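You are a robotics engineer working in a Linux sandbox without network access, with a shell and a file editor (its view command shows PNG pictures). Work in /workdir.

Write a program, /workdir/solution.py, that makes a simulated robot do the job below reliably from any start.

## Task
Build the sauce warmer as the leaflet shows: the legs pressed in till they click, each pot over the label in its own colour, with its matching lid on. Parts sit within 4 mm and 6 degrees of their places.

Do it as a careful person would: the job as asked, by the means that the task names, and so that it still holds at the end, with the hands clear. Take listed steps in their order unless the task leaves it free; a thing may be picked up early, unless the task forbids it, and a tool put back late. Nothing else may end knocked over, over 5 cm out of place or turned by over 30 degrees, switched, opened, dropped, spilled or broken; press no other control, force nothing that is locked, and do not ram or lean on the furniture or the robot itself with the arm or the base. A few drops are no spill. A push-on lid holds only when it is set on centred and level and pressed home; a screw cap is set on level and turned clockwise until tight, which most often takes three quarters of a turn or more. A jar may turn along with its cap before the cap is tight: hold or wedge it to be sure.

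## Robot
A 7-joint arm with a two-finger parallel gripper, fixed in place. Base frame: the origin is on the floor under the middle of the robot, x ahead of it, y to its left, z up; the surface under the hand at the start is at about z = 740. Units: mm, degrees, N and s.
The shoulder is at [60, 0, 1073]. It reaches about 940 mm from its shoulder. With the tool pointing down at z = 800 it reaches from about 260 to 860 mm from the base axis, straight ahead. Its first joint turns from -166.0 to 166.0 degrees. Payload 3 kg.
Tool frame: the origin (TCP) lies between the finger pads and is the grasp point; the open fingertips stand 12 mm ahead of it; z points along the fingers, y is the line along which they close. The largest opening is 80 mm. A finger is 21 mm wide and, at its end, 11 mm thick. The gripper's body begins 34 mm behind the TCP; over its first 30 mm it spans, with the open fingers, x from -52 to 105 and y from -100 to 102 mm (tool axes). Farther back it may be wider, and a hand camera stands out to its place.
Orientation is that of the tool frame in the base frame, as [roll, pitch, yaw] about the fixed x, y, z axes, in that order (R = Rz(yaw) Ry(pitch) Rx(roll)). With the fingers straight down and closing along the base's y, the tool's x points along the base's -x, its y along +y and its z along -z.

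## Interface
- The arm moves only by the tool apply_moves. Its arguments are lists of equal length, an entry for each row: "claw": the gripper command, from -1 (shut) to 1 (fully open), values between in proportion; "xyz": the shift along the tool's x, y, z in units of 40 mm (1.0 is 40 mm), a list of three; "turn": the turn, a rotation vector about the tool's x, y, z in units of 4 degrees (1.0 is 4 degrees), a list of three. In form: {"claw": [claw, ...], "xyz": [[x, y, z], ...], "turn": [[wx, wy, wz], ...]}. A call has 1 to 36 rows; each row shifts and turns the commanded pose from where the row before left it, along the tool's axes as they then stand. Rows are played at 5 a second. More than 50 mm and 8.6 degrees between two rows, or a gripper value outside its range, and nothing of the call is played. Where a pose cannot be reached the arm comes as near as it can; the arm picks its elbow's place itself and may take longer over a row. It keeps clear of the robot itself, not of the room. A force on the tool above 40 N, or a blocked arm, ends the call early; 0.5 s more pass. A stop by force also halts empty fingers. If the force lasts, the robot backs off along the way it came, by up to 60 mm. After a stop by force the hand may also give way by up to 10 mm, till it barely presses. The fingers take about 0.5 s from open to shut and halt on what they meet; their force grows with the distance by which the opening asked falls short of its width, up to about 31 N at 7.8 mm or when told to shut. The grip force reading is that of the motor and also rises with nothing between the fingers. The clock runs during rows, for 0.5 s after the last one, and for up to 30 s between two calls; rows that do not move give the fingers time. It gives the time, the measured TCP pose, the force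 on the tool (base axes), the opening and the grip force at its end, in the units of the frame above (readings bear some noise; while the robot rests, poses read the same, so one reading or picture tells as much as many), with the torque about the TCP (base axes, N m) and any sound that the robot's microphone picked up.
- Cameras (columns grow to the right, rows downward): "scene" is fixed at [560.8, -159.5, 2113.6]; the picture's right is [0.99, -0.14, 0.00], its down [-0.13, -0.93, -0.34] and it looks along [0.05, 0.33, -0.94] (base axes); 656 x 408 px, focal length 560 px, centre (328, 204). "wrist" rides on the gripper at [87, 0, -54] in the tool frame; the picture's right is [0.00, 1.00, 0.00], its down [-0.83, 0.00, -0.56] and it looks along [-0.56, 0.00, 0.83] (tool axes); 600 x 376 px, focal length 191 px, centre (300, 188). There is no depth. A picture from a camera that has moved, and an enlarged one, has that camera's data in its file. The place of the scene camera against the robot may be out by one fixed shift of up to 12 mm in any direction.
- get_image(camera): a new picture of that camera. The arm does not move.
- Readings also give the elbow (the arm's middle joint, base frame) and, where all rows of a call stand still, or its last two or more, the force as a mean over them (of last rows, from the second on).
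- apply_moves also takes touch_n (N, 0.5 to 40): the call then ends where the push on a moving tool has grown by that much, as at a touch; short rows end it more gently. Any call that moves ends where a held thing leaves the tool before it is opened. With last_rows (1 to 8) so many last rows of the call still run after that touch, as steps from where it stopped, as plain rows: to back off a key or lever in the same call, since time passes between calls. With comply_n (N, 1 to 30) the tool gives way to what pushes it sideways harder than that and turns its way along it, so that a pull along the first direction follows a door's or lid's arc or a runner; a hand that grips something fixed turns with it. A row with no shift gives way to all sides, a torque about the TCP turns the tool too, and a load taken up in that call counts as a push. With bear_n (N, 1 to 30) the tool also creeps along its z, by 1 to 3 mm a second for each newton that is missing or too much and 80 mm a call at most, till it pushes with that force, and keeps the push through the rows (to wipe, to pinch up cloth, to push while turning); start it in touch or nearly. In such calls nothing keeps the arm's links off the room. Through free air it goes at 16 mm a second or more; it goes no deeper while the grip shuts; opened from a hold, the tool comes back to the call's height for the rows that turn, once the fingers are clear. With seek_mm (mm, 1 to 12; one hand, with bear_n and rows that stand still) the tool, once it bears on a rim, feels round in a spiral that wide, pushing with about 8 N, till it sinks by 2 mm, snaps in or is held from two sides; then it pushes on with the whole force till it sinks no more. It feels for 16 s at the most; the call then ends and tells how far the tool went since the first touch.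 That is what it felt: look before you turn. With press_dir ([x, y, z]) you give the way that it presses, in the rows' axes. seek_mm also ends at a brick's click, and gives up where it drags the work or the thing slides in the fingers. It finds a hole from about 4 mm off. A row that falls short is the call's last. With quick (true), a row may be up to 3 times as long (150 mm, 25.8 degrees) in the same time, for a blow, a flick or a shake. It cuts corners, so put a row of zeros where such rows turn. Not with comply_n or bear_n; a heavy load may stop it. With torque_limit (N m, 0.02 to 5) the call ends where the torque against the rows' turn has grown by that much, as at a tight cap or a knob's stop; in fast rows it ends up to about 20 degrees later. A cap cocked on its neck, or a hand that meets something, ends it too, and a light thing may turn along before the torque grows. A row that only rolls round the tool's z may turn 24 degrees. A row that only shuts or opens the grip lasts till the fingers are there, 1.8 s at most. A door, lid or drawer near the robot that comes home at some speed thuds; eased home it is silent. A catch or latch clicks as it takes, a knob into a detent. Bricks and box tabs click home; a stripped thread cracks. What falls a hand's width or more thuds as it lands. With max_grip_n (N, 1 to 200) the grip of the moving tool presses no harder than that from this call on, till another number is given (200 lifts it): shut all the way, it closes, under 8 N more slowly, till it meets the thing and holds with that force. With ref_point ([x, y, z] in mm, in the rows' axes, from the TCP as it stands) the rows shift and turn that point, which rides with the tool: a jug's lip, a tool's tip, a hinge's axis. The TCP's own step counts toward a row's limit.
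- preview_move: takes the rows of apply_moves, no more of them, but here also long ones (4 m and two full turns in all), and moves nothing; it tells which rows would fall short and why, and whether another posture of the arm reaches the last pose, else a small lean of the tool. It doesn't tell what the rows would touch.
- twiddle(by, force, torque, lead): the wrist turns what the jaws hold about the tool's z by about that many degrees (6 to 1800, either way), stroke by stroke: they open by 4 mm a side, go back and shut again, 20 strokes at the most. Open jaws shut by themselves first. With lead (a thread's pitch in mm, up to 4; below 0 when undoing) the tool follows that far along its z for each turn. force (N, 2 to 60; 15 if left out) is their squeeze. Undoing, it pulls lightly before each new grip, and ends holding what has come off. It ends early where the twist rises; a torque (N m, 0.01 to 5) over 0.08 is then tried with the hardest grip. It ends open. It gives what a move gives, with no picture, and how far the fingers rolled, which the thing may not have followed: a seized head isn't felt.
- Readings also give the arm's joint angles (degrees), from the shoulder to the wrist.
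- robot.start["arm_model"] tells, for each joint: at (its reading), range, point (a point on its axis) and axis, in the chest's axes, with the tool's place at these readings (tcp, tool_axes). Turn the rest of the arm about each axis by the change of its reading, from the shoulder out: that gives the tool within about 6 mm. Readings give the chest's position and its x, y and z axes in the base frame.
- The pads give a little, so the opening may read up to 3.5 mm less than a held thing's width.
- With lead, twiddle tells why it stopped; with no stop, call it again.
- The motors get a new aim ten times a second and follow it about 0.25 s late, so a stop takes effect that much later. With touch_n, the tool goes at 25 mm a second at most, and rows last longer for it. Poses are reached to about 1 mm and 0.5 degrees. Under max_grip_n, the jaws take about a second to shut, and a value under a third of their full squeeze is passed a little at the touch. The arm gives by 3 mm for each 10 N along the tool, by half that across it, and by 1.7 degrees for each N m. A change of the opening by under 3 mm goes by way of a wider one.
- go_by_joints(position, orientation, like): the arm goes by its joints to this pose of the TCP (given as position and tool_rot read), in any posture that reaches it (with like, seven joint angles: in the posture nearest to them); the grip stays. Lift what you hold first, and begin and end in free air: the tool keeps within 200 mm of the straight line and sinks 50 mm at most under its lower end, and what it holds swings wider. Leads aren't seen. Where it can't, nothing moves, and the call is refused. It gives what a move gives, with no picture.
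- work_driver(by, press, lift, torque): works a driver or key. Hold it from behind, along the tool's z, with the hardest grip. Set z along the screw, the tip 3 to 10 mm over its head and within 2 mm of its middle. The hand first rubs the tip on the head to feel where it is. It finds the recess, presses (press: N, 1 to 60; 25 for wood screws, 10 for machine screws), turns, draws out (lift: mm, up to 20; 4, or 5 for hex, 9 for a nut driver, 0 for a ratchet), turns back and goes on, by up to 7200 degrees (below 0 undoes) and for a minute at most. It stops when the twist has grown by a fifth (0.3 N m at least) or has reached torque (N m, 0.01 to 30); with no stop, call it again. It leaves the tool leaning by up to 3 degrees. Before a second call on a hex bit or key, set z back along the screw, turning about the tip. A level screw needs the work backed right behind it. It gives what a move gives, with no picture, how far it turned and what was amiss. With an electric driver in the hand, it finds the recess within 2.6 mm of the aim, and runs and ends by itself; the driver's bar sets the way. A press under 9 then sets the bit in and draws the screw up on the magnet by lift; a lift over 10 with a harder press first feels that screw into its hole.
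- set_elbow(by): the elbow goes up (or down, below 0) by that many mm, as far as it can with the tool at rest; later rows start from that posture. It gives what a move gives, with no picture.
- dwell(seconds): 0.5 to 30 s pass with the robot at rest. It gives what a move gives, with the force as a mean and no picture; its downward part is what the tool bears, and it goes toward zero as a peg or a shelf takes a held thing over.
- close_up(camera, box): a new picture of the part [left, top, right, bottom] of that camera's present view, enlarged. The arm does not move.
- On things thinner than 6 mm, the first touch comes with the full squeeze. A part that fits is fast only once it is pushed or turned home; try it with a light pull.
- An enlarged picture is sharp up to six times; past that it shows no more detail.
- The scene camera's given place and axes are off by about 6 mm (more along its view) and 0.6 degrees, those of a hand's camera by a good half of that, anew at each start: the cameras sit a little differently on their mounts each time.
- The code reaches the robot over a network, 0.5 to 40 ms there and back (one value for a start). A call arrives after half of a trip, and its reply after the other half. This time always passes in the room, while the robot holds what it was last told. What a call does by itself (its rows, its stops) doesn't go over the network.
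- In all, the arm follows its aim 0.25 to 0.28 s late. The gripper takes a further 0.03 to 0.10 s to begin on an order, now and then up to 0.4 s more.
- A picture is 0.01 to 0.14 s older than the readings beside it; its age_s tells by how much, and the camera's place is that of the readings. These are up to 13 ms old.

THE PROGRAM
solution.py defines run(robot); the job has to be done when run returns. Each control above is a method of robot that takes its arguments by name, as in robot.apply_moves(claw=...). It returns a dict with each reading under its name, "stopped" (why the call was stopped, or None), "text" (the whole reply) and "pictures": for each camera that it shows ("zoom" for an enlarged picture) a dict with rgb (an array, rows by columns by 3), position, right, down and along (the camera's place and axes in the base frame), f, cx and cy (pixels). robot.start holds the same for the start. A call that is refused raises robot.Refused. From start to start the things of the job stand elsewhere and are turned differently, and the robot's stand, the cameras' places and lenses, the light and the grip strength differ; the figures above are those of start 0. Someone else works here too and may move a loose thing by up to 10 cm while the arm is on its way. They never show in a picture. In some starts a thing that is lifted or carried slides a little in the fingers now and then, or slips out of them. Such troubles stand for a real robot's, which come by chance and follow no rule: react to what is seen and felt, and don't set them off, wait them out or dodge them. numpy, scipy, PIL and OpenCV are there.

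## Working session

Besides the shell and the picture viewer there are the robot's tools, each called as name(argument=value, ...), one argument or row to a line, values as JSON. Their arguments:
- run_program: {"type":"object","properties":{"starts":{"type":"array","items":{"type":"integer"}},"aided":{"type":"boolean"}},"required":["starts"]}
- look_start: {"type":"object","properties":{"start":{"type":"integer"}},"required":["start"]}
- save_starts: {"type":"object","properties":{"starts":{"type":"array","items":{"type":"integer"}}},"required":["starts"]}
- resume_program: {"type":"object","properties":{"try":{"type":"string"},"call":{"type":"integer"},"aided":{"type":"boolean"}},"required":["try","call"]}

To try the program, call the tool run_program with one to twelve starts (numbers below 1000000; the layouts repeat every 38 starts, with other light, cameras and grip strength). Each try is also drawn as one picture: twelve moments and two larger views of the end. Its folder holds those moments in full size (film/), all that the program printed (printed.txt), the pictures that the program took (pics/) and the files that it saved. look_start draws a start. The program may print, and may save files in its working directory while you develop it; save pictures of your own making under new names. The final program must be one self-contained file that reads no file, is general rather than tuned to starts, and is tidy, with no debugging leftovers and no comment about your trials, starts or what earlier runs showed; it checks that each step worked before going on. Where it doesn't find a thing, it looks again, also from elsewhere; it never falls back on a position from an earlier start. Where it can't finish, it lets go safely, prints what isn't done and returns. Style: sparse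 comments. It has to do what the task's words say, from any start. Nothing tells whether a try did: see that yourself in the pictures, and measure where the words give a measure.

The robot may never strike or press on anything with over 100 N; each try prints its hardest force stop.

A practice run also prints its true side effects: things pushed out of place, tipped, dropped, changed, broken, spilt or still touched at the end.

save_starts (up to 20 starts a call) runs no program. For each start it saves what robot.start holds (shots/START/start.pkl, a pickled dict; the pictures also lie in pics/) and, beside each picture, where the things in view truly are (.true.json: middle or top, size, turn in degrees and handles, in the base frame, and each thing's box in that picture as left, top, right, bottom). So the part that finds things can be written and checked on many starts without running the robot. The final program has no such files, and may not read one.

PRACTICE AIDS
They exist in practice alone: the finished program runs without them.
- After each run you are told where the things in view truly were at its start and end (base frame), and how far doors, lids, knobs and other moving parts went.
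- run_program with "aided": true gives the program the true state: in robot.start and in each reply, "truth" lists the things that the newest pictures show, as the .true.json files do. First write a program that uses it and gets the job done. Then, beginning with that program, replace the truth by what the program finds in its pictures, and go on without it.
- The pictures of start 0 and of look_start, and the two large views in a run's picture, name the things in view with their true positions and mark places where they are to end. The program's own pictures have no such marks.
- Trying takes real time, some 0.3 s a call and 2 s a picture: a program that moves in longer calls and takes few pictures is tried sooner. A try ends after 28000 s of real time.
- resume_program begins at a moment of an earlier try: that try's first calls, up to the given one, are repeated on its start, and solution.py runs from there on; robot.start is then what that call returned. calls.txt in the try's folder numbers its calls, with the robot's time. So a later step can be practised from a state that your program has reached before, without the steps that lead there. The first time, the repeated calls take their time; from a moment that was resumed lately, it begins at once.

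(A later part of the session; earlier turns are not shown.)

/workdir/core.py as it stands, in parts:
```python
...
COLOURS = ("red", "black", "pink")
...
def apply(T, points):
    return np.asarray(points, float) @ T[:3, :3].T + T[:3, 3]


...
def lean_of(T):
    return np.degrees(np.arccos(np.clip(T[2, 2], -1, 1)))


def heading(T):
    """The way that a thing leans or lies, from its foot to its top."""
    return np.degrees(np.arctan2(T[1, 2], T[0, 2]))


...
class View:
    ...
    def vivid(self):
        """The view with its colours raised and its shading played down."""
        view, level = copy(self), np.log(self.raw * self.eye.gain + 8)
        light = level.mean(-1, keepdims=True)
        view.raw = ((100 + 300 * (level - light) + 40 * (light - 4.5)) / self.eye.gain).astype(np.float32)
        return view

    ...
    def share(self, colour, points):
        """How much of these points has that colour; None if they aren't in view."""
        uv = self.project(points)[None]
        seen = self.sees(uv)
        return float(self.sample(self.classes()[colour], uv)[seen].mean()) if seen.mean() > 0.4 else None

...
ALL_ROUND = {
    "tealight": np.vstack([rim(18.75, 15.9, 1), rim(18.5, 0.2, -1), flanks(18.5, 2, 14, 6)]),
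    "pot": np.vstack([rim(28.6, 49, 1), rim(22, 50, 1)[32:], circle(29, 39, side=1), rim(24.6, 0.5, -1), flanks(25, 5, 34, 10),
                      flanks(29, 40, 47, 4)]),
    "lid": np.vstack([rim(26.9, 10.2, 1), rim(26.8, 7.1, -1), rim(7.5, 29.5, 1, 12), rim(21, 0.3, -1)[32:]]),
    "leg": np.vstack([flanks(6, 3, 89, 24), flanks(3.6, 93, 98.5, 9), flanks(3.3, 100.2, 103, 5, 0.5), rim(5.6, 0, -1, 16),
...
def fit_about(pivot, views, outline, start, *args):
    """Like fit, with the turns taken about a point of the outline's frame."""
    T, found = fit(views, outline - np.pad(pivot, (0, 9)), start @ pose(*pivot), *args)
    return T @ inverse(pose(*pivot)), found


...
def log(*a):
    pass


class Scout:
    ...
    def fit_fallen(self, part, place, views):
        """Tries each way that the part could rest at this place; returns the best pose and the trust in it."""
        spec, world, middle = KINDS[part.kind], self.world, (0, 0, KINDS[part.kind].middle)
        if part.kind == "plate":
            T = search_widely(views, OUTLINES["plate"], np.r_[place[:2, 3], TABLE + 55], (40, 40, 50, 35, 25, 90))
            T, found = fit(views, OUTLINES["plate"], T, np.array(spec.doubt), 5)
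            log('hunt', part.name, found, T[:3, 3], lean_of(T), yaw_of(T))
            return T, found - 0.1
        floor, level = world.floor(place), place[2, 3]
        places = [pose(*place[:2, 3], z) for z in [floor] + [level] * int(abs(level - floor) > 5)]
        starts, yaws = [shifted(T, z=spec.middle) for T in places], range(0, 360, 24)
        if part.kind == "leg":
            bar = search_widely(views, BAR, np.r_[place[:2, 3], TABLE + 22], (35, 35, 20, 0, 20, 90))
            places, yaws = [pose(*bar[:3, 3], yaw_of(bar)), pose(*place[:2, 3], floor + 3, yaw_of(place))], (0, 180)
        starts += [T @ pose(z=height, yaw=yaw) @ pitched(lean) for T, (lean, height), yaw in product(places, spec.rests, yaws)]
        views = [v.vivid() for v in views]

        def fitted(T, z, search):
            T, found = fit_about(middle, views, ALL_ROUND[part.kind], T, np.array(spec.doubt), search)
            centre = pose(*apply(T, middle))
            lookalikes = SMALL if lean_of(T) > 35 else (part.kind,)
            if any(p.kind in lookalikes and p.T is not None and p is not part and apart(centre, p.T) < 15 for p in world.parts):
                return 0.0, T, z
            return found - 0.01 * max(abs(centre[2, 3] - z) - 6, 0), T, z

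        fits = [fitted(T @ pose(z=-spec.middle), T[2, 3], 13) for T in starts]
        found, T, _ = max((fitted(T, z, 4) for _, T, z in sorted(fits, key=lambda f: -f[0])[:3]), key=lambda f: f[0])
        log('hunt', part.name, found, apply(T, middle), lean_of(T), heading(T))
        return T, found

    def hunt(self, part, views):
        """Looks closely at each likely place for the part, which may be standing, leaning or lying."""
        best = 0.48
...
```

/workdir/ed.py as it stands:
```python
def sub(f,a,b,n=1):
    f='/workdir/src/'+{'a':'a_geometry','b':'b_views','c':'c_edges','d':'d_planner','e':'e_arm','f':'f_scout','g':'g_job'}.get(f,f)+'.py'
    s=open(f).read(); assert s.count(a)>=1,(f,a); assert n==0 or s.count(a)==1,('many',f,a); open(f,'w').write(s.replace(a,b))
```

```bash
cd /workdir && cat src/b_views.py; cat build.py ed.py x_slip2.py; cat t_meas.py
```

```text
# ---------------------------------------------------------------- pictures

WOOD = np.array([170.0, 128.0, 90.0])
HUE_STEPS = ((0, 0), (-0.25, 0.39), (-0.44, 0.14), (-0.19, 0.27))   # log red and blue over green: wood, slate, tray, paper


def ramp(x, low, high):
    return np.clip((x - low) / (high - low), 0, 1)


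def colour_classes(rgb):
    """Soft colour classes of white-balanced pixels."""
    r, g, b = np.moveaxis(np.log(rgb + 8.0), -1, 0)
    u, v, light = r - g, b - g, rgb.mean(-1)
    neutral = ramp(abs(u), 0.24, 0.15) * ramp(abs(v), 0.28, 0.18)
    green = ramp(u, -0.02, -0.09) * ramp(u, -0.6, -0.45) * ramp(v, 0.03, -0.05) * ramp(v, -0.5, -0.38)
    warm = ramp(u, 0.38, 0.55)
    return {
        "wood": ramp(abs(u - 0.29), 0.2, 0.12) * ramp(v, -0.14, -0.22) * ramp(light, 35, 60),
        "green": green,
        "red": ramp(u, 0.55, 0.8) * ramp(v, 0.08, -0.02),
        "pink": warm * ramp(v, 0.02, 0.12),
        "black": ramp(light, 85, 45) * ramp(abs(u - 0.05), 0.3, 0.2) * ramp(v, -0.16, -0.06) * (1 - green),
        "slate": ramp(light, 140, 100) * ramp(abs(u), 0.2, 0.1) * ramp(v, -0.1, -0.02),
        "pale": ramp(light, 90, 140) * neutral * (1 - green),
    }


class Eye:
    """What is learnt about the wrist camera: its true seat on the hand and its colour gains."""

    def __init__(self):
        self.mount = np.zeros(6)
        self.gain = np.ones(3)

    def balance(self, views, middle):
        """Sets the gains by the wood: the hue that has the other large surfaces at their known steps from it."""
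        points = middle + grid(*[np.arange(-400, 400, 6)] * 2, (0,))[None]
        rgb = np.concatenate([v.sample(v.raw, v.project(points))[v.sees(v.project(points))] for v in views]) + 1.0
        hues = np.log(rgb[:, ::2] / rgb[:, 1:2])
        counts = gaussian_filter(np.histogram2d(*hues.T, bins=151, range=[(-1.51, 1.51)] * 2)[0], 2)
        casts = grid(np.arange(-0.2, 0.8, 0.02), np.arange(-0.9, 0.2, 0.02))
        votes = sum(np.log(map_coordinates(counts, (casts + step + 1.5).T / 0.02, order=1) + 0.1) for step in HUE_STEPS)
        wood = np.linalg.norm(hues - casts[votes.argmax()], axis=1) < 0.1
        if wood.any():
            self.gain = WOOD / np.median(rgb[wood], 0)


class View:
    def __init__(self, picture, eye, tool, gap):
        self.eye, self.tool = eye, tool
        self.raw = np.asarray(picture["rgb"], np.float32)[..., :3]
        self.f, self.centre = picture["f"], np.array([picture["cx"], picture["cy"]])
        self.given = np.eye(4)
        self.given[:3] = np.column_stack([picture[k] for k in ("right", "down", "along", "position")])
        self.free = np.ones(self.raw.shape[:2], bool)
        self.hide_hand(gap)
        self.known = None

    def camera(self, mount=None):
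        return self.given @ twist(self.eye.mount if mount is None else mount)

    def project(self, points, mount=None):
        q = apply(inverse(self.camera(mount)), points)
        return self.centre + self.f * q[..., :2] / np.maximum(q[..., 2:], 1.0)

    def hide(self, points):
        """Leaves out what lies behind the hull of these points."""
        uv = np.clip(self.project(points), -2e4, 2e4).astype(np.int32)
        self.free = cv2.fillConvexPoly(self.free.astype(np.uint8), cv2.convexHull(uv), 0) > 0

    def hide_hand(self, gap):
        m = 1.5 if self.eye.mount.any() else 4.0
        self.hide(apply(self.tool, grid((-32, 32 + m), (-104, 104), (-60, -34 + m))))
        for side in (-1, 1):
            def section(inner, outer, z):
                return grid((-10.5 - m, 10.5 + m), side * (gap / 2 + np.array([inner - m, outer + m])), (z,))
            self.hide(apply(self.tool, np.vstack([section(0, 11, 12 + m), section(0, 11, -8)])))
            self.hide(apply(self.tool, np.vstack([section(0, 11, -8), section(8, 27, -34)])))

    def without(self, hulls):
        view = copy(self)
        for points in hulls:
            view.hide(points)
        return view

    def vivid(self):
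        """The view with its colours raised and its shading played down."""
        view, level = copy(self), np.log(self.raw * self.eye.gain + 8)
        light = level.mean(-1, keepdims=True)
        view.raw = ((100 + 300 * (level - light) + 40 * (light - 4.5)) / self.eye.gain).astype(np.float32)
        return view

    def sample(self, image, uv):
        uv = (uv - 0.5).astype(np.float32)
        return cv2.remap(image, uv[..., 0], uv[..., 1], cv2.INTER_LINEAR)

    def sees(self, uv):
        return self.sample(self.free.astype(np.float32), uv) > 0.99

    def classes(self):
        if self.known is None:
            self.known = colour_classes(cv2.GaussianBlur(self.raw, (0, 0), 0.7) * self.eye.gain.astype(np.float32))
        return self.known

    def grain(self, blur, place):
        """The edges' direction at each pixel, as a vector at twice their angle, blurred by so many mm at that place."""
        scale = self.f / np.linalg.norm(place - self.camera()[:3, 3])
        level = cv2.GaussianBlur(np.sqrt(self.raw * self.eye.gain + 20).astype(np.float32), (0, 0), max(0.8, scale / 2))
        edge = ((np.gradient(level, axis=0) - 1j * np.gradient(level, axis=1)) ** 2).mean(-1) * self.free
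        edge /= abs(edge) + 0.05 / scale
        return cv2.GaussianBlur(np.dstack([edge.real, edge.imag]).astype(np.float32), (0, 0), blur * scale)

    def compare(self, earlier):
        """Adds the class "new": what an earlier picture from the same place didn't show, table and trays apart."""
        marks = grid((-100, 100), (-100, 100), (TABLE,)) + self.tool[:3, 3] * (1, 1, 0)
        warp = cv2.getPerspectiveTransform(*(v.project(marks).astype(np.float32) for v in (earlier, self)))
        now, then = (cv2.GaussianBlur(rgb, (0, 0), 0.7) for rgb in
                     (self.raw, cv2.warpPerspective(earlier.raw, warp, self.free.shape[::-1], borderMode=cv2.BORDER_REPLICATE)))
        then *= np.median((now[self.free] + 1) / (then[self.free] + 1), 0)
        change = np.maximum(now - cv2.dilate(then, None), cv2.erode(then, None) - now).max(-1) / (0.1 * then.mean(-1) + 5)
        known = self.classes()
        known["new"] = (ramp(change, 0.4, 1.4) * (1 - known["green"]) * (1 - 0.7 * known["wood"])).astype(np.float32)

    def share(self, colour, points):
        """How much of these points has that colour; None if they aren't in view."""
        uv = self.project(points)[None]
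        seen = self.sees(uv)
        return float(self.sample(self.classes()[colour], uv)[seen].mean()) if seen.mean() > 0.4 else None

    def shows_wick(self, tealight):
        middle, around = (self.sample(self.raw, self.project(apply(tealight, points))[None]).mean(-1).min()
                          for points in (grid(*[np.arange(-4, 4, 0.3)] * 2, (16.5,)), circle(9, 16)[:, :3]))
        return middle < 0.8 * around


def patch(half_x, half_y, x=0.0, y=0.0):
    return grid(np.linspace(-half_x, half_x, int(half_x) + 1) + x, np.linspace(-half_y, half_y, int(half_y) + 1) + y)


def frame(half_x, half_y, width):
    p = patch(half_x + width, half_y + width)
    return p[(abs(p[:, 0]) >= half_x) | (abs(p[:, 1]) >= half_y)]


def annulus(inner, outer, x=0.0):
    p = patch(outer, outer)
    r = np.hypot(*p.T)
    return p[(r >= inner) & (r <= outer)] + (x, 0)


class Chart:
    """The views' colour classes, merged on level planes."""

    def __init__(self, views, centre, radius, cell):
        self.views, self.cell = views, cell
        self.origin = np.asarray(centre[:2], float) - radius
        steps = np.arange(0, 2 * radius + 1, cell)
        self.xy = np.stack(np.meshgrid(steps, steps), -1) + self.origin
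        self.warps, self.layers = {}, {}

    def layer(self, colour, z):
        if z not in self.warps:
            points = np.dstack([self.xy, np.full(self.xy.shape[:2], z)])
            self.warps[z] = []
            for view in self.views:
                uv, ray = view.project(points), points - view.camera()[:3, 3]
                weight = view.sees(uv) * ray[..., 2] ** 2 / (ray ** 2).sum(-1)
                self.warps[z].append((uv, (weight ** 1.5).astype(np.float32)))
        if (colour, z) not in self.layers:
            total = sum(w * v.sample(sum(v.classes()[c] for c in colour.split("+")), uv)
                        for v, (uv, w) in zip(self.views, self.warps[z]))
            self.layers[colour, z] = total / (sum(w for _, w in self.warps[z]) + 0.01)
        return self.layers[colour, z]

    def response(self, template, yaw):
        total = 0
        for colour, z, points, weight in template:
            cells = np.rint(points @ pose(yaw=yaw)[:2, :2].T / self.cell).astype(int)
            n = abs(cells).max()
            kernel = np.zeros((2 * n + 1, 2 * n + 1), np.float32)
            np.add.at(kernel, (cells[:, 1] + n, cells[:, 0] + n), weight / len(cells))
            total = total + cv2.filter2D(self.layer(colour, z), -1, kernel, borderType=cv2.BORDER_CONSTANT)
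        return total

    def score(self, template, x, y, yaw):
        total = 0.0
        for colour, z, points, weight in template:
            cells = (points @ pose(yaw=yaw)[:2, :2].T + (x, y) - self.origin) / self.cell
            total += weight * map_coordinates(self.layer(colour, z), cells.T[::-1], order=1).mean()
        return total

    def find(self, template, yaws=(0.0,), allowed=True):
        """Best place of a template, a list of (colour, height, points, weight), and its score."""
        best = (-np.inf,)
        for yaw in yaws:
            response = np.where(allowed, self.response(template, yaw), -9.0)
            at = np.unravel_index(response.argmax(), response.shape)
            best = max(best, (response[at], *self.xy[at], yaw))
        if best[0] < 0:
            return pose(*best[1:3], 0, best[3]), 0.0
        start, step = np.array(best[1:]), np.array([self.cell, self.cell, 2.0])
        options = {"initial_simplex": np.vstack([start, start + np.diag(step)]), "xatol": 0.2, "fatol": 1e-3, "maxfev": 120}
        result = minimize(lambda v: -self.score(template, *v), start, method="Nelder-Mead", options=options,
                          bounds=np.column_stack([start - 4 * step, start + 4 * step]))
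        return pose(*result.x[:2], 0, result.x[2] if len(yaws) > 1 else yaws[0]), -result.fun

    def beyond(self, poses, distance):
        mask = np.ones(self.xy.shape[:2], bool)
        for T in poses:
            mask &= np.hypot(*np.moveaxis(self.xy - T[:2, 3], -1, 0)) > distance
        return mask


SHEET = np.array([(x, y) for x, y in patch(132, 42) if np.hypot((x + PITCH / 2) % PITCH - PITCH / 2, y) > 29])
BASE_TEMPLATE = [("slate", BASE_TOP, patch(140, 46, y=13), 0.6), ("slate", BASE_TOP, frame(156, 75, 10), -0.5),
                 ("red+pink", BASE_TOP, patch(118, 7, y=LABEL_ROW), 1.0)]
RAISED_PLATE_TEMPLATE = [("pale", BASE_TOP + PLATE_SEAT + 5, points + (0, ROW), weight)
                         for points, weight in ((SHEET, 0.7), (frame(139, 49, 8), -0.7))]
TRAY_TEMPLATE = [("green", TRAY_RIM - 2, frame(106, 146, 12), 1.0), ("green", TRAY_RIM - 2, frame(122, 162, 12), -1.0)]
RACK_TEMPLATE = [("wood", TABLE + 26, patch(104, 10), 0.6), ("green", TABLE + 26, patch(104, 10), -0.4),
                 ("green", TABLE + 26, frame(112, 16, 8), 0.4)]
LEAFLET_TEMPLATE = [("pale", TABLE, patch(204, 7, y=10), 1.0), ("pale", TABLE, patch(230, 7, y=-10), -0.6),
                    ("pale", TABLE, np.vstack([patch(9, 6, x, 6) for x in (-226, 226)]), -0.6),
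                    ("wood+green", TABLE, patch(230, 20, y=-24), 0.5)]


def plate_template(z):
    holes = np.vstack([annulus(0, 20, k * PITCH) for k in (-1, 0, 1)])
    return [("pale", z, SHEET, 0.5), ("green+wood", z, SHEET, -0.5),
            ("green+wood", z, holes, 0.25), ("green+wood", z, frame(139, 49, 8), 0.25)]


def part_template(kind, colour, floor):
    if kind == "plate":
        return plate_template(floor + 5)
    if kind == "tealight":
        return [("pale", floor + 16, annulus(0, 16), 1.0), ("pale", floor + 16, annulus(22, 28), -1.0)]
    if kind == "lid":
        z = floor + 10
        own = [(colour, z, annulus(0, 24), 0.7), (colour, z, annulus(32, 38), -0.7)]
    else:
        z = floor + 48
        own = [(colour, z, annulus(23, 28), 1.0), (colour, z, annulus(33, 39), -0.7), (colour, z, annulus(0, 18), -0.3)]
    return own + [("green+wood", z, annulus(0, 25), -0.3), ("green+wood", z, annulus(33, 39), 0.3)]


def stray_templates(kind, colour, floor):
    """Templates for a part that has fallen, each with the turns to try it at."""
    turns = np.arange(0, 180, 8)
    if kind == "leg":
        sides = np.vstack([patch(46, 3, y=y) for y in (-16, 16)])
        standing = [("new", floor + z, points, weight) for z in (20, 50, 80)
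                    for points, weight in ((annulus(0, 4), 0.4), (annulus(14, 20), -0.3))]
        return [([("new", floor + 7, patch(46, 3), 1.0), ("new", floor + 7, sides, -0.7)], turns), (standing, (0.0,))]
    if kind == "plate":
        new = [("new", floor + 12, SHEET, 0.5), ("new", floor + 12, frame(145, 55, 10), -0.2)]
        return [(plate_template(floor + 12) + new, turns)]
    z, r = {"tealight": (floor + 14, 13), "pot": (floor + 30, 22), "lid": (floor + 12, 18)}[kind]
    rings = (annulus(0, r), 0.5), (annulus(r + 16, r + 22), -0.3)
    return [([(c, z, points, weight) for c in ("new", colour or "pale") for points, weight in rings], (0.0,))]
import glob,sys,ast,re
src=''.join(open(f).read() for f in sorted(glob.glob('/workdir/src/[a-z]_*.py')))
open('/workdir/core.py','w').write(src)
def strip(src):
    drop=set()
    for n in ast.walk(ast.parse(src)):
        if isinstance(n,ast.Expr) and isinstance(n.value,ast.Call) and getattr(n.value.func,'id','')=='log': drop|=set(range(n.lineno,n.end_lineno+1))
        if isinstance(n,ast.FunctionDef) and n.name=='log': drop|=set(range(n.lineno,n.end_lineno+3))
    out=''.join(l for i,l in enumerate(src.splitlines(True),1) if i not in drop)
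    T=ast.parse(out)
    loads=[n.id for n in ast.walk(T) if isinstance(n,ast.Name) and isinstance(n.ctx,ast.Load)]+[n.attr for n in ast.walk(T) if isinstance(n,ast.Attribute) and isinstance(n.ctx,ast.Load)]
    for n in ast.walk(T):
        if isinstance(n,(ast.FunctionDef,ast.ClassDef)) and n.name not in loads and n.name not in('run','__init__'): print('unused def',n.name)
        if isinstance(n,(ast.Import,ast.ImportFrom)):
            for a in n.names:
                if (a.asname or a.name) not in loads: print('unused import',a.name)
        if isinstance(n,ast.FunctionDef):
            L={m.id for m in ast.walk(n) if isinstance(m,ast.Name) and isinstance(m.ctx,ast.Load)}
            for v in {m.id for m in ast.walk(n) if isinstance(m,ast.Name) and isinstance(m.ctx,ast.Store)}|{a.arg for a in n.args.args}:
                if v not in L and v not in('_','self'): print('unused local',n.name,v)
        if isinstance(n,ast.Attribute) and isinstance(n.ctx,ast.Store) and n.attr not in loads: print('unused attr',n.attr)
    for n in T.body:
        if isinstance(n,ast.Assign):
            for m in ast.walk(n):
                if isinstance(m,ast.Name) and isinstance(m.ctx,ast.Store) and m.id not in loads: print('unused global',m.id)
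    for i,l in enumerate(out.splitlines(),1):
        if len(l)>132: print('long',i,len(l))
    return out
if len(sys.argv)>1:
    if sys.argv[1]=='final': open('/workdir/solution.py','w').write(strip(src))
    else: open('/workdir/solution.py','w').write(src+''.join(open(f).read() for f in sys.argv[1:]))
def sub(f,a,b,n=1):
    f='/workdir/src/'+{'a':'a_geometry','b':'b_views','c':'c_edges','d':'d_planner','e':'e_arm','f':'f_scout','g':'g_job'}.get(f,f)+'.py'
    s=open(f).read(); assert s.count(a)>=1,(f,a); assert n==0 or s.count(a)==1,('many',f,a); open(f,'w').write(s.replace(a,b))


# lets go of parts at a random moment of a carry, to practise the recovery
_bring=Job.bring; _move=Arm.move
def _bring2(j,target,height):
    p=j.load; a=j.arm
    if not hasattr(j,'rng'): j.rng=np.random.default_rng(int(abs(j.world.base[0,3])*1000)); j.dropped=[]
    if p.kind not in DROPS or j.dropped.count(p)>=TIMES or j.subject is not p or j.rng.uniform()>DROPS[p.kind]: return _bring(j,target,height)
    j.dropped.append(p)
    def move(R,step=40.0,rest=0,**o):
        P=[T for A,B in zip([a.aim]+R,R) if not np.allclose(A,B) for T in path(A,B,step)]; N=len(P)
        n=int(j.rng.integers(0,len(P))); P=(P+[P[-1]]*3)[:n+3]
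        S=[inverse(A)@B for A,B in zip([a.aim]+P,P)]; op=(j.grip.width+8)/40-1; C=[-1]*n+[op]*3
        for i in range(0,len(S),36):
            rep=a.robot.apply_moves(claw=C[i:i+36],xyz=[(s[:3,3]/40).tolist() for s in S[i:i+36]],turn=[(Rotation.from_matrix(s[:3,:3]).as_rotvec(degrees=True)/4).tolist() for s in S[i:i+36]])
        a.read(rep); a.aim=a.tool.copy() if rep['stopped'] else P[-1]; a.claw=op
        log('DROP',p.name,n,'of',N,(P[n]@j.held)[:3,3],'tilt',lean_of(P[n]@pitched(180)),'brink',brink(j.world.table,[P[n][:2,3]])[0],'base',apart(P[n],j.world.base))
        j.failures[j.next_step()]=-1; raise Setback('dropped on purpose')
    a.move=move
    try: return _bring(j,target,height)
    finally: del a.move
Job.bring=_bring2
PATIENCE=4; DROPS={'pot':1}; TIMES=2
del STEPS[11:]
def _build(self,_b=Job.build):
    for _ in range(2):
        if _b(self): return True
        if not self.next_step(): break
    return False
Job.build=_build
import sys,numpy as np
# line: start bx by yaw | plate x y yaw | red pot, red lid, black pot, black lid, pink pot, pink lid, 4 legs (x y each)
for l in sys.stdin:
    v=np.array(l.split(),float)
    if not len(v): continue
    s,b,a=int(v[0]),v[1:3],np.radians(v[3]); R=np.array([[np.cos(a),-np.sin(a)],[np.sin(a),np.cos(a)]])
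    pl=(v[4:6]-b)@R-(0,8.4); dy=(v[6]-v[3]+90)%180-90
    P=(v[7:].reshape(-1,2)-b)@R-(0,8.4)
    pots=np.linalg.norm(P[:6]-[(-82.2,0)]*2+np.zeros((1,2)) if 0 else P[:6]-np.array([(-82.2,0)]*2+[(0,0)]*2+[(82.2,0)]*2),axis=1)
    legs=np.linalg.norm(abs(P[6:])-(124.2,34.1),axis=1)
    print(s,'plate %.1f mm %d deg'%(np.linalg.norm(pl),dy),'pots/lids max %.1f'%pots.max(),'legs max %.1f'%legs.max(),'corners',len({tuple(np.sign(p)) for p in P[6:]}))
```

```bash
cd /workdir && python3 - <<'E'
from ed import sub
sub('f','''        views = [v.vivid() for v in views]

        def fitted(T, z, search):
            T, found = fit_about(middle, views, ALL_ROUND''','''        vivid = [v.vivid() for v in views]

        def fitted(T, z, search):
            T, found = fit_about(middle, vivid, ALL_ROUND''')
sub('f','''        log('hunt', part.name, found, apply(T, middle), lean_of(T), heading(T))
        return T, found
''','''        log('hunt', part.name, found, apply(T, middle), lean_of(T), heading(T))
        body = apply(T, ALL_ROUND[part.kind][:, :3] * (0.9, 0.9, 1))
        colour = max(COLOURS, key=lambda c: sum(v.share(c, body) or 0 for v in views))
        return T, found if part.colour in ("", colour) else 0.0
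''')
E
cat src/d_planner.py
```

```text
# ---------------------------------------------------------------- clearance and reach
# A solid is a row: x, y, yaw, half length, half width, rounding, height of its top, slope of its lean towards y.

def solid(T, half_x, half_y, top, x=0.0, y=0.0, rounding=0.0, lean=0.0):
    return (*apply(T, (x, y, 0))[:2], yaw_of(T), half_x, half_y, rounding, top, lean)


def post(T, radius, top, x=0.0, y=0.0):
    return solid(T, 0, 0, top, x, y, radius)


def distance(points, solid):
    """From points to a solid's side, seen from above."""
    x, y, yaw, half_x, half_y, rounding, _, lean = solid
    c, s, dx, dy = np.cos(np.radians(yaw)), np.sin(np.radians(yaw)), points[..., 0] - x, points[..., 1] - y
    along = abs(c * dx + s * dy) - half_x
    across = (abs(c * dy - s * dx - lean * (points[..., 2] - TABLE)) - half_y) / np.hypot(1, lean)
    return np.hypot(np.maximum(along, 0), np.maximum(across, 0)) + np.minimum(np.maximum(along, across), 0) - rounding


def beads(points, radius):
    return np.column_stack([points, np.full(len(points), radius)])


def shell(xs, ys, zs, radius):
    """Beads lining a box from the inside."""
    p = grid(*(np.linspace(a + radius, b - radius, int(np.ceil((b - a - 2 * radius) / (1.5 * radius))) + 1)
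               for a, b in (xs, ys, zs)))
    return beads(p[((p == p.min(0)) | (p == p.max(0))).any(1)], radius)


HAND = np.vstack([
    shell((-35, 38), (-100, 102), (-52, -34), 8), shell((-52, 50), (-100, 102), (-90, -42), 14),
    shell((-52, 50), (-100, 102), (-130, -80), 22), shell((78, 114), (-16, 16), (-85, -49), 7),
    beads(np.linspace((30, 0, -97), (90, 0, -72), 5), 15), beads([(0, 0, -150), (0, 0, -175)], 46),
    beads([(0, 0, -220)], 54)])
FOREARM = np.array([(0, 0, 58), (80, 0, 55), (80, 80, 45), (45, 160, 55), (0, 240, 62)])
SIGHT = beads(np.linspace((80, 0, -50), (30, 0, -14), 5), 8)
FINGER = np.vstack([shell((-10.5, 10.5), (0, 11), (-8, 12), 2), shell((-10.5, 10.5), (2, 19), (-21, -8), 4),
                    shell((-10.5, 10.5), (6, 27), (-34, -21), 4), shell((-9, 9), (20, 62), (-34, -23), 5.5)])


def fingers(gap):
    finger = FINGER + (0, gap / 2, 0, 0)
    return np.vstack([finger, finger * (1, -1, 1, 1)])


def wrist_of(T):
    """For one pose or many: the wrist's centre, its distance from the shoulder, the last joint's angle."""
    x, y, z, p = np.moveaxis(T[..., :3, :], -1, 0)
    out = p - 207 * z - SHOULDER
    out = unit(out - (out * z).sum(-1, keepdims=True) * z)
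    centre = p - 207 * z - 88 * out
    roll = np.degrees(np.arctan2((out * y).sum(-1), -(out * x).sum(-1)))
    return centre, np.linalg.norm(centre - SHOULDER, axis=-1), wrap(roll, -225.0)


def forearm_to(centre):
    """The forearm's direction with the elbow up."""
    stretch, line = np.linalg.norm(centre - SHOULDER, axis=-1, keepdims=True), unit(centre - SHOULDER)
    dip = np.arccos(np.minimum((stretch ** 2 + 393 ** 2 - 327 ** 2) / (2 * 393 * stretch), 1)) + 0.21
    return line * np.cos(dip) - unit((0, 0, 1) - line[..., 2:] * line) * np.sin(dip)


def bends_of(T):
    """How far the hand is bent down from the forearm, and how far sideways."""
    centre, z = wrist_of(T)[0], T[..., :3, 2]
    forearm, side = forearm_to(centre), unit(np.cross((0, 0, 1), centre - SHOULDER))
    down = np.arctan2((np.cross(forearm, z) * side).sum(-1), (forearm * z).sum(-1))
    return np.degrees(down), np.degrees(np.arcsin(abs((z * side).sum(-1))))


def forearm_beads(poses):
    """Wrist and forearm with the elbow up, fanned out round the tool's axis because the arm picks its own elbow."""
    z, p = poses[:, :3, 2], poses[:, :3, 3]
    side = axle = unit(np.cross((0, 0, 1), p - SHOULDER))
    for _ in range(4):
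        forearm = forearm_to(p - 207 * z - 88 * np.cross(z, axle))
        axle = np.cross(z, forearm)
        axle = unit(axle * np.sign((axle * side).sum(1, keepdims=True)) + 0.03 * side)
    points = []
    for fan in np.radians((-25, 0, 25)):
        turned = axle * np.cos(fan) + np.cross(z, axle) * np.sin(fan)
        centre = p - 207 * z - 88 * np.cross(z, turned)
        points += [centre + across * turned - back * forearm for across, back, _ in FOREARM]
    return np.stack(points, 1), np.tile(FOREARM[:, 2], 3)


def strain(T):
    """0 for an easy pose, growing towards the arm's limits, infinite beyond them."""
    (_, stretch, roll), (down, sideways) = wrist_of(T), bends_of(T)
    radius = np.linalg.norm(T[..., :2, 3] - SHOULDER[:2], axis=-1)
    twisted = np.degrees(np.arctan2(sideways, down + 10))
    reached = (stretch > 230) & (stretch < 714) & (abs(roll + 45) < 151) & (radius > 235) & (down > -22)
    cost = 2.5 * ramp(stretch, 690, 714) + ramp(abs(roll + 45), 120, 150) + 3 * ramp(twisted, 40, 120)
    return np.where(reached, cost, np.inf)


def clearance(poses, gap, solids, load=None):
    """Room between the solids and the hand with its load at each pose. Heights, being surer, count threefold."""
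    body = np.vstack([HAND, fingers(gap)] + ([] if load is None else [load]))
    points, radii = forearm_beads(poses)
    points = np.hstack([body[:, :3] @ poses[:, :3, :3].transpose(0, 2, 1) + poses[:, None, :3, 3], points])
    radii = np.r_[body[:, 3], radii]
    low = points[..., 2] - radii
    room, lowest = np.minimum(low[:, :len(HAND)].min(1) - TRAY_FLOOR - 3, 30.0), low.min(0)
    middle = points.mean(0)
    reach = radii + 30 + 1.2 * np.linalg.norm(points - middle, axis=-1).max(0)
    for thing in solids:
        near = (lowest < thing[6] + 10) & (distance(middle, thing) < reach)
        if near.any():
            level = distance(points[:, near], thing) - radii[near]
            room = np.minimum(room, np.maximum(level, 3 * (low[:, near] - thing[6])).min(1))
    return room


def crowding(room):
    return np.where(room < -1.0, np.inf, 12 * np.exp(-np.maximum(room, -1) / 3.0))


def between(A, B, share):
    """A pose on the way from A to B that turns the hand the way its last joint allows."""
    def split(T):
        yaw = np.degrees(np.arctan2(-T[0, 1], T[1, 1]))
        rest = Rotation.from_matrix((inverse(hand_pose((0, 0, 0), yaw)) @ T)[:3, :3]).as_rotvec(degrees=True)
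        roll = wrist_of(T)[2]
        near = azimuth(A[:3, 3]) + wrap(azimuth(T[:3, 3]) - azimuth(A[:3, 3])) - roll
        return np.r_[T[:3, 3], near + wrap(yaw - near), rest]

    v = split(A) * (1 - share) + split(B) * share
    return hand_pose(v[:3], v[3]) @ twist(np.r_[0, 0, 0, v[4:]])


def path(A, B, step):
    turn = sum(turn_between(between(A, B, k / 4), between(A, B, (k + 1) / 4)) for k in range(4))
    n = int(max(np.linalg.norm(A[:3, 3] - B[:3, 3]) / step, turn / 8)) + 1
    return [between(A, B, (k + 1) / n) for k in range(n)]


def turn_between(A, B):
    return np.degrees(np.arccos(np.clip((np.trace(A[:3, :3].T @ B[:3, :3]) - 1) / 2, -1, 1)))


def brink(table, places):
    """How far these places reach into the strip along the table's edge."""
    return np.array([max(110 - cv2.pointPolygonTest(table, xy.tolist(), True), 0) for xy in places])


def route(A, B, gap, solids, load=None, table=None):
    """Poses along a clear way from A to B, straight or bowed to one side. A load is carried low, and off the table's edge."""
    line = np.array([A] + path(A, B, 30))
    if load is not None:
        line[:, 2, 3] = min(A[2, 3], B[2, 3])
    side = unit(np.cross((0, 0, 1), B[:3, 3] - A[:3, 3]))
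    swell = abs(np.sin(np.linspace(0, np.pi, len(line))))[:, None] ** 0.7
    steps = abs(np.subtract.outer(*[np.arange(len(line))] * 2))
    best = (np.inf, [shifted(T, z=max(1060 - T[2, 3], 0)) for T in (A, B)])
    for bow in (0, 50, -50, 100, -100, 170, -170):
        if 0.2 * abs(bow) >= best[0]:
            break
        poses, needed = line.copy(), np.full(len(line), np.inf)
        poses[:, :3, 3] += bow * swell * side
        for lift in (0, 10, 20, 35, 50, 70, 90, 115, 145, 180, 230, 290):
            blocked = np.flatnonzero(np.isinf(needed))
            if len(blocked):
                raised = shifted(poses[blocked], z=lift)
                needed[blocked[(clearance(raised, gap, solids, load) > 15) & (bends_of(raised)[0] > -5)]] = lift
        if np.isfinite(needed).all():
            lifts = (needed - 45 * np.maximum(steps - 1, 0)).max(1)
            poses[:, 2, 3] += lifts
            for end, T in ((0, A), (-1, B)):
                poses[:, 2, 3] = np.maximum(poses[:, 2, 3], T[2, 3] - 45 * np.maximum(steps[end] - 1, 0))
            stretch, cost = wrist_of(poses)[1], lifts.mean() + 0.2 * abs(bow)
            if load is not None:
                cost += 1.5 * brink(table, poses[:, :2, 3]).mean()
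            if stretch.max() < 715 and stretch.min() > 220:
                best = min(best, (cost, list(poses)), key=lambda b: b[0])
    return best[1] + [B]


# ---------------------------------------------------------------- parts and grips

@dataclass(frozen=True)
class Kind:
    tiers: tuple        # radius and top of each section
    tips: tuple         # heights on the part at which the fingertips may stand, best first
    width: float
    openings: tuple
    middle: float
    rests: tuple        # lean and height of the middle for each way that it can lie
    doubt: tuple        # how loosely such a pose is known
    girths: tuple       # heights at which it can be gripped when it has fallen, and its width there


KINDS = {
    "tealight": Kind(((18.5, 16),), (8.5, 11.0), 36.4, (52, 45), 8, ((30, 16), (90, 18.5)), (4, 4, 4, 6, 6, 0), ((8, 36.4),)),
    "leg": Kind(((6, 104),), (66,), 11.3, (28,), 52, tuple(product((78, 90, 102), (3, 11))), (4, 4, 4, 2, 2, 0),
                tuple(product((52, 40, 64, 28, 80, 16, 6), (12,)))),
    "plate": Kind((), (-10, 1), 29.8, (44,), 2.5, (), (5, 5, 6, 4, 3, 3), ()),
    "pot": Kind(((29, 50),), (39.5,), 56.6, (76, 68), 25, ((20, 31), (54, 16), (82, 27), (165, 31)), (4, 4, 4, 6, 6, 0),
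                ((40, 57), (18, 49))),
    "lid": Kind(((27, 12), (8, 30)), (14.5,), 14.7, (34,), 15, ((25, 20), (136, 15), (170, 16)), (4, 4, 4, 6, 6, 0), ((8.5, 53),)),
}


@dataclass(eq=False)
class Part:
    kind: str
    colour: str
    T: np.ndarray = None
    seat: int = None
    bound_for: np.ndarray = None
    floor: float = TABLE
    misses: int = 0
    bad_grips: tuple = ()

    @property
    def name(self):
        return f"{self.colour} {self.kind}".strip()

    @property
    def fallen(self):
        return self.T is not None and lean_of(self.T) > 35 and self.kind != "plate"

    def solids(self):
        if self.kind == "plate":
            return [solid(self.T, 135, 45, apply(self.T, grid((-135, 135), (-45, 45), (5,)))[:, 2].max())]
        along, slope = pose(*self.T[:3, 3], heading(self.T)), np.hypot(*self.T[:2, 2])
        return [solid(along, top * slope / 2, 0, self.T[2, 3] + max(top * self.T[2, 2], 0) + r * slope, top * slope / 2, 0, r)
                for r, top in KINDS[self.kind].tiers]

    def hull(self, T):
        if self.kind == "plate":
            return apply(T, grid((-137, 137), (-47, 47), (-2, 7)))
        return apply(T, np.vstack([circle(r + 2, z, n=12)[:, :3] for r, top in KINDS[self.kind].tiers for z in (0, top)]))

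    def beads(self, held):
        if self.kind == "plate":
            body = shell((-138, 138), (-48, 48), (-8, 12), 10)
        elif self.kind == "leg":
            body = beads(np.linspace((0, 0, -16), (0, 0, 98), 12), 6)
        else:
            r = KINDS[self.kind].tiers[0][0]
            body = shell((-r, r), (-r, r), (-8, 4), 6) * (0.85, 0.85, 1, 1)
        return np.column_stack([apply(held, body[:, :3]), body[:, 3]])


@dataclass(eq=False)
class Grip:
    local: np.ndarray   # the tool in the part's frame
    width: float
    opening: float
    cost: float
    tool: np.ndarray = None


SIDE_TILTS = (-30, -15, 0, 15, 22, 30, 37, 45)


def tip_drop(tilt):
    return 12 * np.cos(np.radians(tilt)) + 10.5 * abs(np.sin(np.radians(tilt)))


def grips_for(kind):
    spec = KINDS[kind]
    for tilt in (0, 8, 15, 22, 30, 37, 44, -8, -15, -22, -30):
        drop = tip_drop(tilt)
        cost = abs(tilt) / (12 if tilt > 0 else 6) * (2 if kind in ("leg", "plate") else 1)
        if kind == "plate":
            for side, yaw, (i, tip) in product((-1, 1), (0, 180), enumerate(spec.tips)):
                yield Grip(hand_pose((side * PITCH / 2, 0, tip + drop), yaw + 90, tilt), 29.8, 44, cost + 12 * i)
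                yield Grip(hand_pose((0, side * 35.5, tip + drop), yaw, tilt), 18.7, 34, cost + 12 * i + 3)
            continue
        for i, tip in enumerate(spec.tips):
            for j, opening in enumerate(spec.openings):
                yield Grip(hand_pose((0, 0, tip + drop), 0, tilt), spec.width, opening, cost + i * (2 + abs(tilt) / 8) + j)


def turns_of(kind, turning=True):
    if kind == "plate":
        return (0, 180) if turning else (0,)
    return np.arange(0, 360, 5.0)


def likeness(poses, failed):
    return sum(8.0 * ((abs(poses - T) * (1, 1, 1, 0.02)).max((-1, -2)) < 0.3) for T in failed)


def best_pose(place, local, turns, gap, solids, roll=0.0, extra=None, avoid=()):
    """Cheapest tool pose that has local at place, of these turns about the vertical, and its cost."""
    poses = np.array([place @ pose(yaw=turn) @ local for turn in turns])
    cost = strain(poses) + abs(wrist_of(poses)[2] - roll) / 150
    cost += likeness(poses, avoid)
    reached = np.isfinite(cost)
    if reached.any():
        cost[reached] += crowding(clearance(poses[reached], gap, solids, extra))
    return cost.min(), poses[cost.argmin()]


def plan_side_grip(part, solids):
    """Best grip across a fallen part, leaning so that the hand can turn the part as far upright as may be."""
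    lean, is_leg, best = lean_of(part.T), part.kind == "leg", (np.inf, None)
    askew = (0,) if is_leg else np.arange(0, 360, 20) if lean > 172 else (0, -14, 14)
    ends = [((25, 50), -90), ((25, 50), 90)] * int(part.kind == "pot" and abs(lean - 90) < 15)
    for ((height, width), off), tilt, flip in product([*product(KINDS[part.kind].girths, askew), *ends], SIDE_TILTS, (0, 180)):
        tool = pose(*apply(part.T, (0, 0, height)), heading(part.T) + off) @ pitched(tilt) @ hand_pose((0, 0, 0), flip)
        if is_leg:
            tool = shifted(tool @ pose(10.5 * np.sign(tool[2, 0].round(3)), 0, -12), z=-5)
            cost = 0 if height > 70 and lean - tilt < (70 if flip else 55) else 3 + abs(tilt) / 15
            back = 0 if apply(inverse(tool), part.hull(part.T))[:, 2].min() > -34 else np.inf
        else:
            under_palm = -apply(inverse(tool), part.hull(part.T))[:, 2].min() - 34
            back = max(under_palm, (part.floor + 2 + tip_drop(tilt) - tool[2, 3]) / -tool[2, 2], 0)
            tool = tool @ pose(z=-back)
            cost = max(lean - tilt - (55 if flip else 25), 0) / 15 + (lean < 172) * abs(off) ** 0.5
        cost += abs(tilt) / 60 + back / 10 + strain(tool) + likeness(tool, part.bad_grips)
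        for opening in (width + 18, width + 10) if back < 10 and cost < best[0] else ():
            total = cost + (opening < width + 12) + crowding(clearance(tool[None], opening, solids, fingers(width))[0])
            best = min(best, (total, Grip(None, width, opening, total, tool)), key=lambda o: o[0])
    return best


def plan_upturn(part, held, gap, spot, solids):
    """The hand's pose that sets a fallen part on the spot as nearly upright as there is room for."""
    upright = np.degrees(np.arctan2(held[0, 2], -held[2, 2]))
    for tilt, drop in product(np.linspace(np.clip(upright, -60, 60), 0, 11), (0, 6)):
        local = hand_pose((0, 0, 0), 0, tilt)
        x, y, _ = -apply(local @ held, (0, 0, KINDS[part.kind].middle))
        z = max(drop - part.hull(local @ held)[:, 2].min(), tip_drop(tilt) + 1)
        cost, tool = best_pose(spot, shifted(local, x, y, z), turns_of(part.kind), gap, solids)
        if cost < 6:
            break
    return tool if np.isfinite(cost) else None


def lying_legs(spot):
    return [Part("leg", "", spot @ pose(z=6, yaw=yaw) @ pitched(90) @ pose(z=-52)) for yaw in range(0, 360, 30)]


def plan_leg_upturn(held, gap, spot, solids):
    """The hand's pose that stands a leg on the spot, or else lays it there ready for a better grip."""
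    cost, tool = best_pose(spot, inverse(held), turns_of("leg"), gap, solids)
    if cost < 6 and lean_of(held) > 108:
        return tool
    options = []
    for leg in lying_legs(spot):
        cost, tool = best_pose(leg.T, inverse(held), (0,), gap, solids)
        options.append((cost + 3 * plan_side_grip(leg, solids)[0], tool))
    cost, tool = min(options, key=lambda o: o[0])
    return tool if np.isfinite(cost) else None


def plan_grip(part, seat, solids):
    """Best grip that can both take the part where it lies and, if seat is given, put it there."""
    if part.fallen:
        return plan_side_grip(part, solids)
    best = (np.inf, None)
    for grip in sorted(grips_for(part.kind), key=lambda g: g.cost):
        if grip.cost >= best[0]:
            break
        cost, grip.tool = best_pose(part.T, grip.local, turns_of(part.kind, False), grip.opening, solids,
                                    extra=np.vstack([SIGHT, fingers(grip.width)]), avoid=part.bad_grips)
        if seat is not None and cost + grip.cost < best[0]:
            cost += best_pose(seat, grip.local, turns_of(part.kind), grip.width + 10, solids, wrist_of(grip.tool)[2])[0]
        best = min(best, (cost + grip.cost, grip), key=lambda o: o[0])
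    return best


class World:
    def __init__(self):
        self.base = self.rack = self.leaflet = self.table = None
        self.trays, self.labels, self.wary = [], COLOURS, False
        self.parts = [Part(kind, "") for kind in ["plate"] + ["leg"] * 4 + ["tealight"] * 3]
        self.parts += [Part(kind, colour) for kind in ("lid", "pot") for colour in COLOURS]

    def every(self, kind, colour=None):
        return [p for p in self.parts if p.kind == kind and colour in (None, p.colour)]

    def seated(self, kind):
        return {p.seat: p for p in self.every(kind) if p.seat is not None}

    def on_base(self, xy, margin=0):
        return (abs((xy - self.base[:2, 3]) @ self.base[:2, :2]) < np.add((145, 63.5), margin)).all(-1)

    def covered(self):
        """Hulls of the base and the seated plate."""
        return [apply(self.base, grid((-147, 147), (-66, 66), (-22, 1)))] + [p.hull(p.T) for p in self.seated("plate").values()]

    def holes(self):
        """Hulls of the holes in the seated plate."""
        return [apply(p.T, circle(26, 5, k * PITCH)[:, :3]) for p in self.seated("plate").values() for k in (-1, 0, 1)]

    def floor(self, T):
        """Height of what lies under a place."""
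        if self.on_base(T[:2, 3]):
            return BASE_TOP + (PLATE_SEAT + 5) * (bool(self.seated("plate")) and T[2, 3] > BASE_TOP + 50)
        inside = any((abs((inverse(tray) @ T)[:2, 3]) < (116, 156)).all() for tray in self.trays)
        return TRAY_FLOOR if inside else TABLE

    def seat(self, kind, k, measured=True):
        x = (k - 1) * PITCH
        if kind == "leg":
            return self.base @ pose(CORNERS[k][0], CORNERS[k][1] + ROW, LEG_SEAT)
        if kind == "plate":
            return self.base @ pose(0, ROW, PLATE_SEAT)
        place = self.base @ pose(x, ROW, {"tealight": WELL_SEAT, "pot": POT_SEAT, "lid": LID_SEAT}[kind])
        if measured and kind == "pot" and self.seated("plate"):
            holes = [self.seated("plate")[0].T @ pose(s * x) for s in (-1, 1)]
            place[:2, 3] = (place + min(holes, key=lambda hole: apart(hole, place)))[:2, 3] / 2
        if measured and kind == "lid" and k in self.seated("pot"):
            place[:2, 3] = (place + self.seated("pot")[k].T)[:2, 3] / 2
        return place

    def loose(self, *kinds):
        return [p for p in self.parts if p.kind in kinds and p.seat is None and p.T is not None]

    def lost(self, *kinds):
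        return [p for p in self.parts if p.kind in kinds and p.T is None]

    def move_warmer(self, change):
        self.base = change @ self.base
        for part in self.parts:
            if part.seat is not None:
                part.T = change @ part.T

    def solids(self, *without, finished=False):
        found = []
        if self.base is not None:
            found.append(solid(self.base, 145, 63.5, BASE_TOP))
        if self.rack is not None:
            found.append(solid(self.rack, 110, 13, self.rack[2, 3]))
        if self.leaflet is not None:
            found += [solid(self.leaflet, 212, 60, TABLE + 270, y=57, lean=0.5), solid(self.leaflet, 1500, 50, 2000, y=245)]
        for tray in self.trays:
            found += [solid(tray, 3, 160, TRAY_RIM, x=s * 117.5) for s in (-1, 1)]
            found += [solid(tray, 120, 3, TRAY_RIM, y=s * 157.5) for s in (-1, 1)]
        for part in self.parts:
            if part not in without and part.T is not None:
                found += part.solids()
        if self.wary:
            found.append(solid(self.base, 150, 70, BASE_TOP + 150))
        if finished:
            found.append(solid(self.base, 135, 45, BASE_TOP + 90, y=ROW))
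            found += [s for k in range(3) for kind in ("pot", "lid") for s in Part(kind, "", self.seat(kind, k, False)).solids()]
        return np.array(found).reshape(-1, 8)
```

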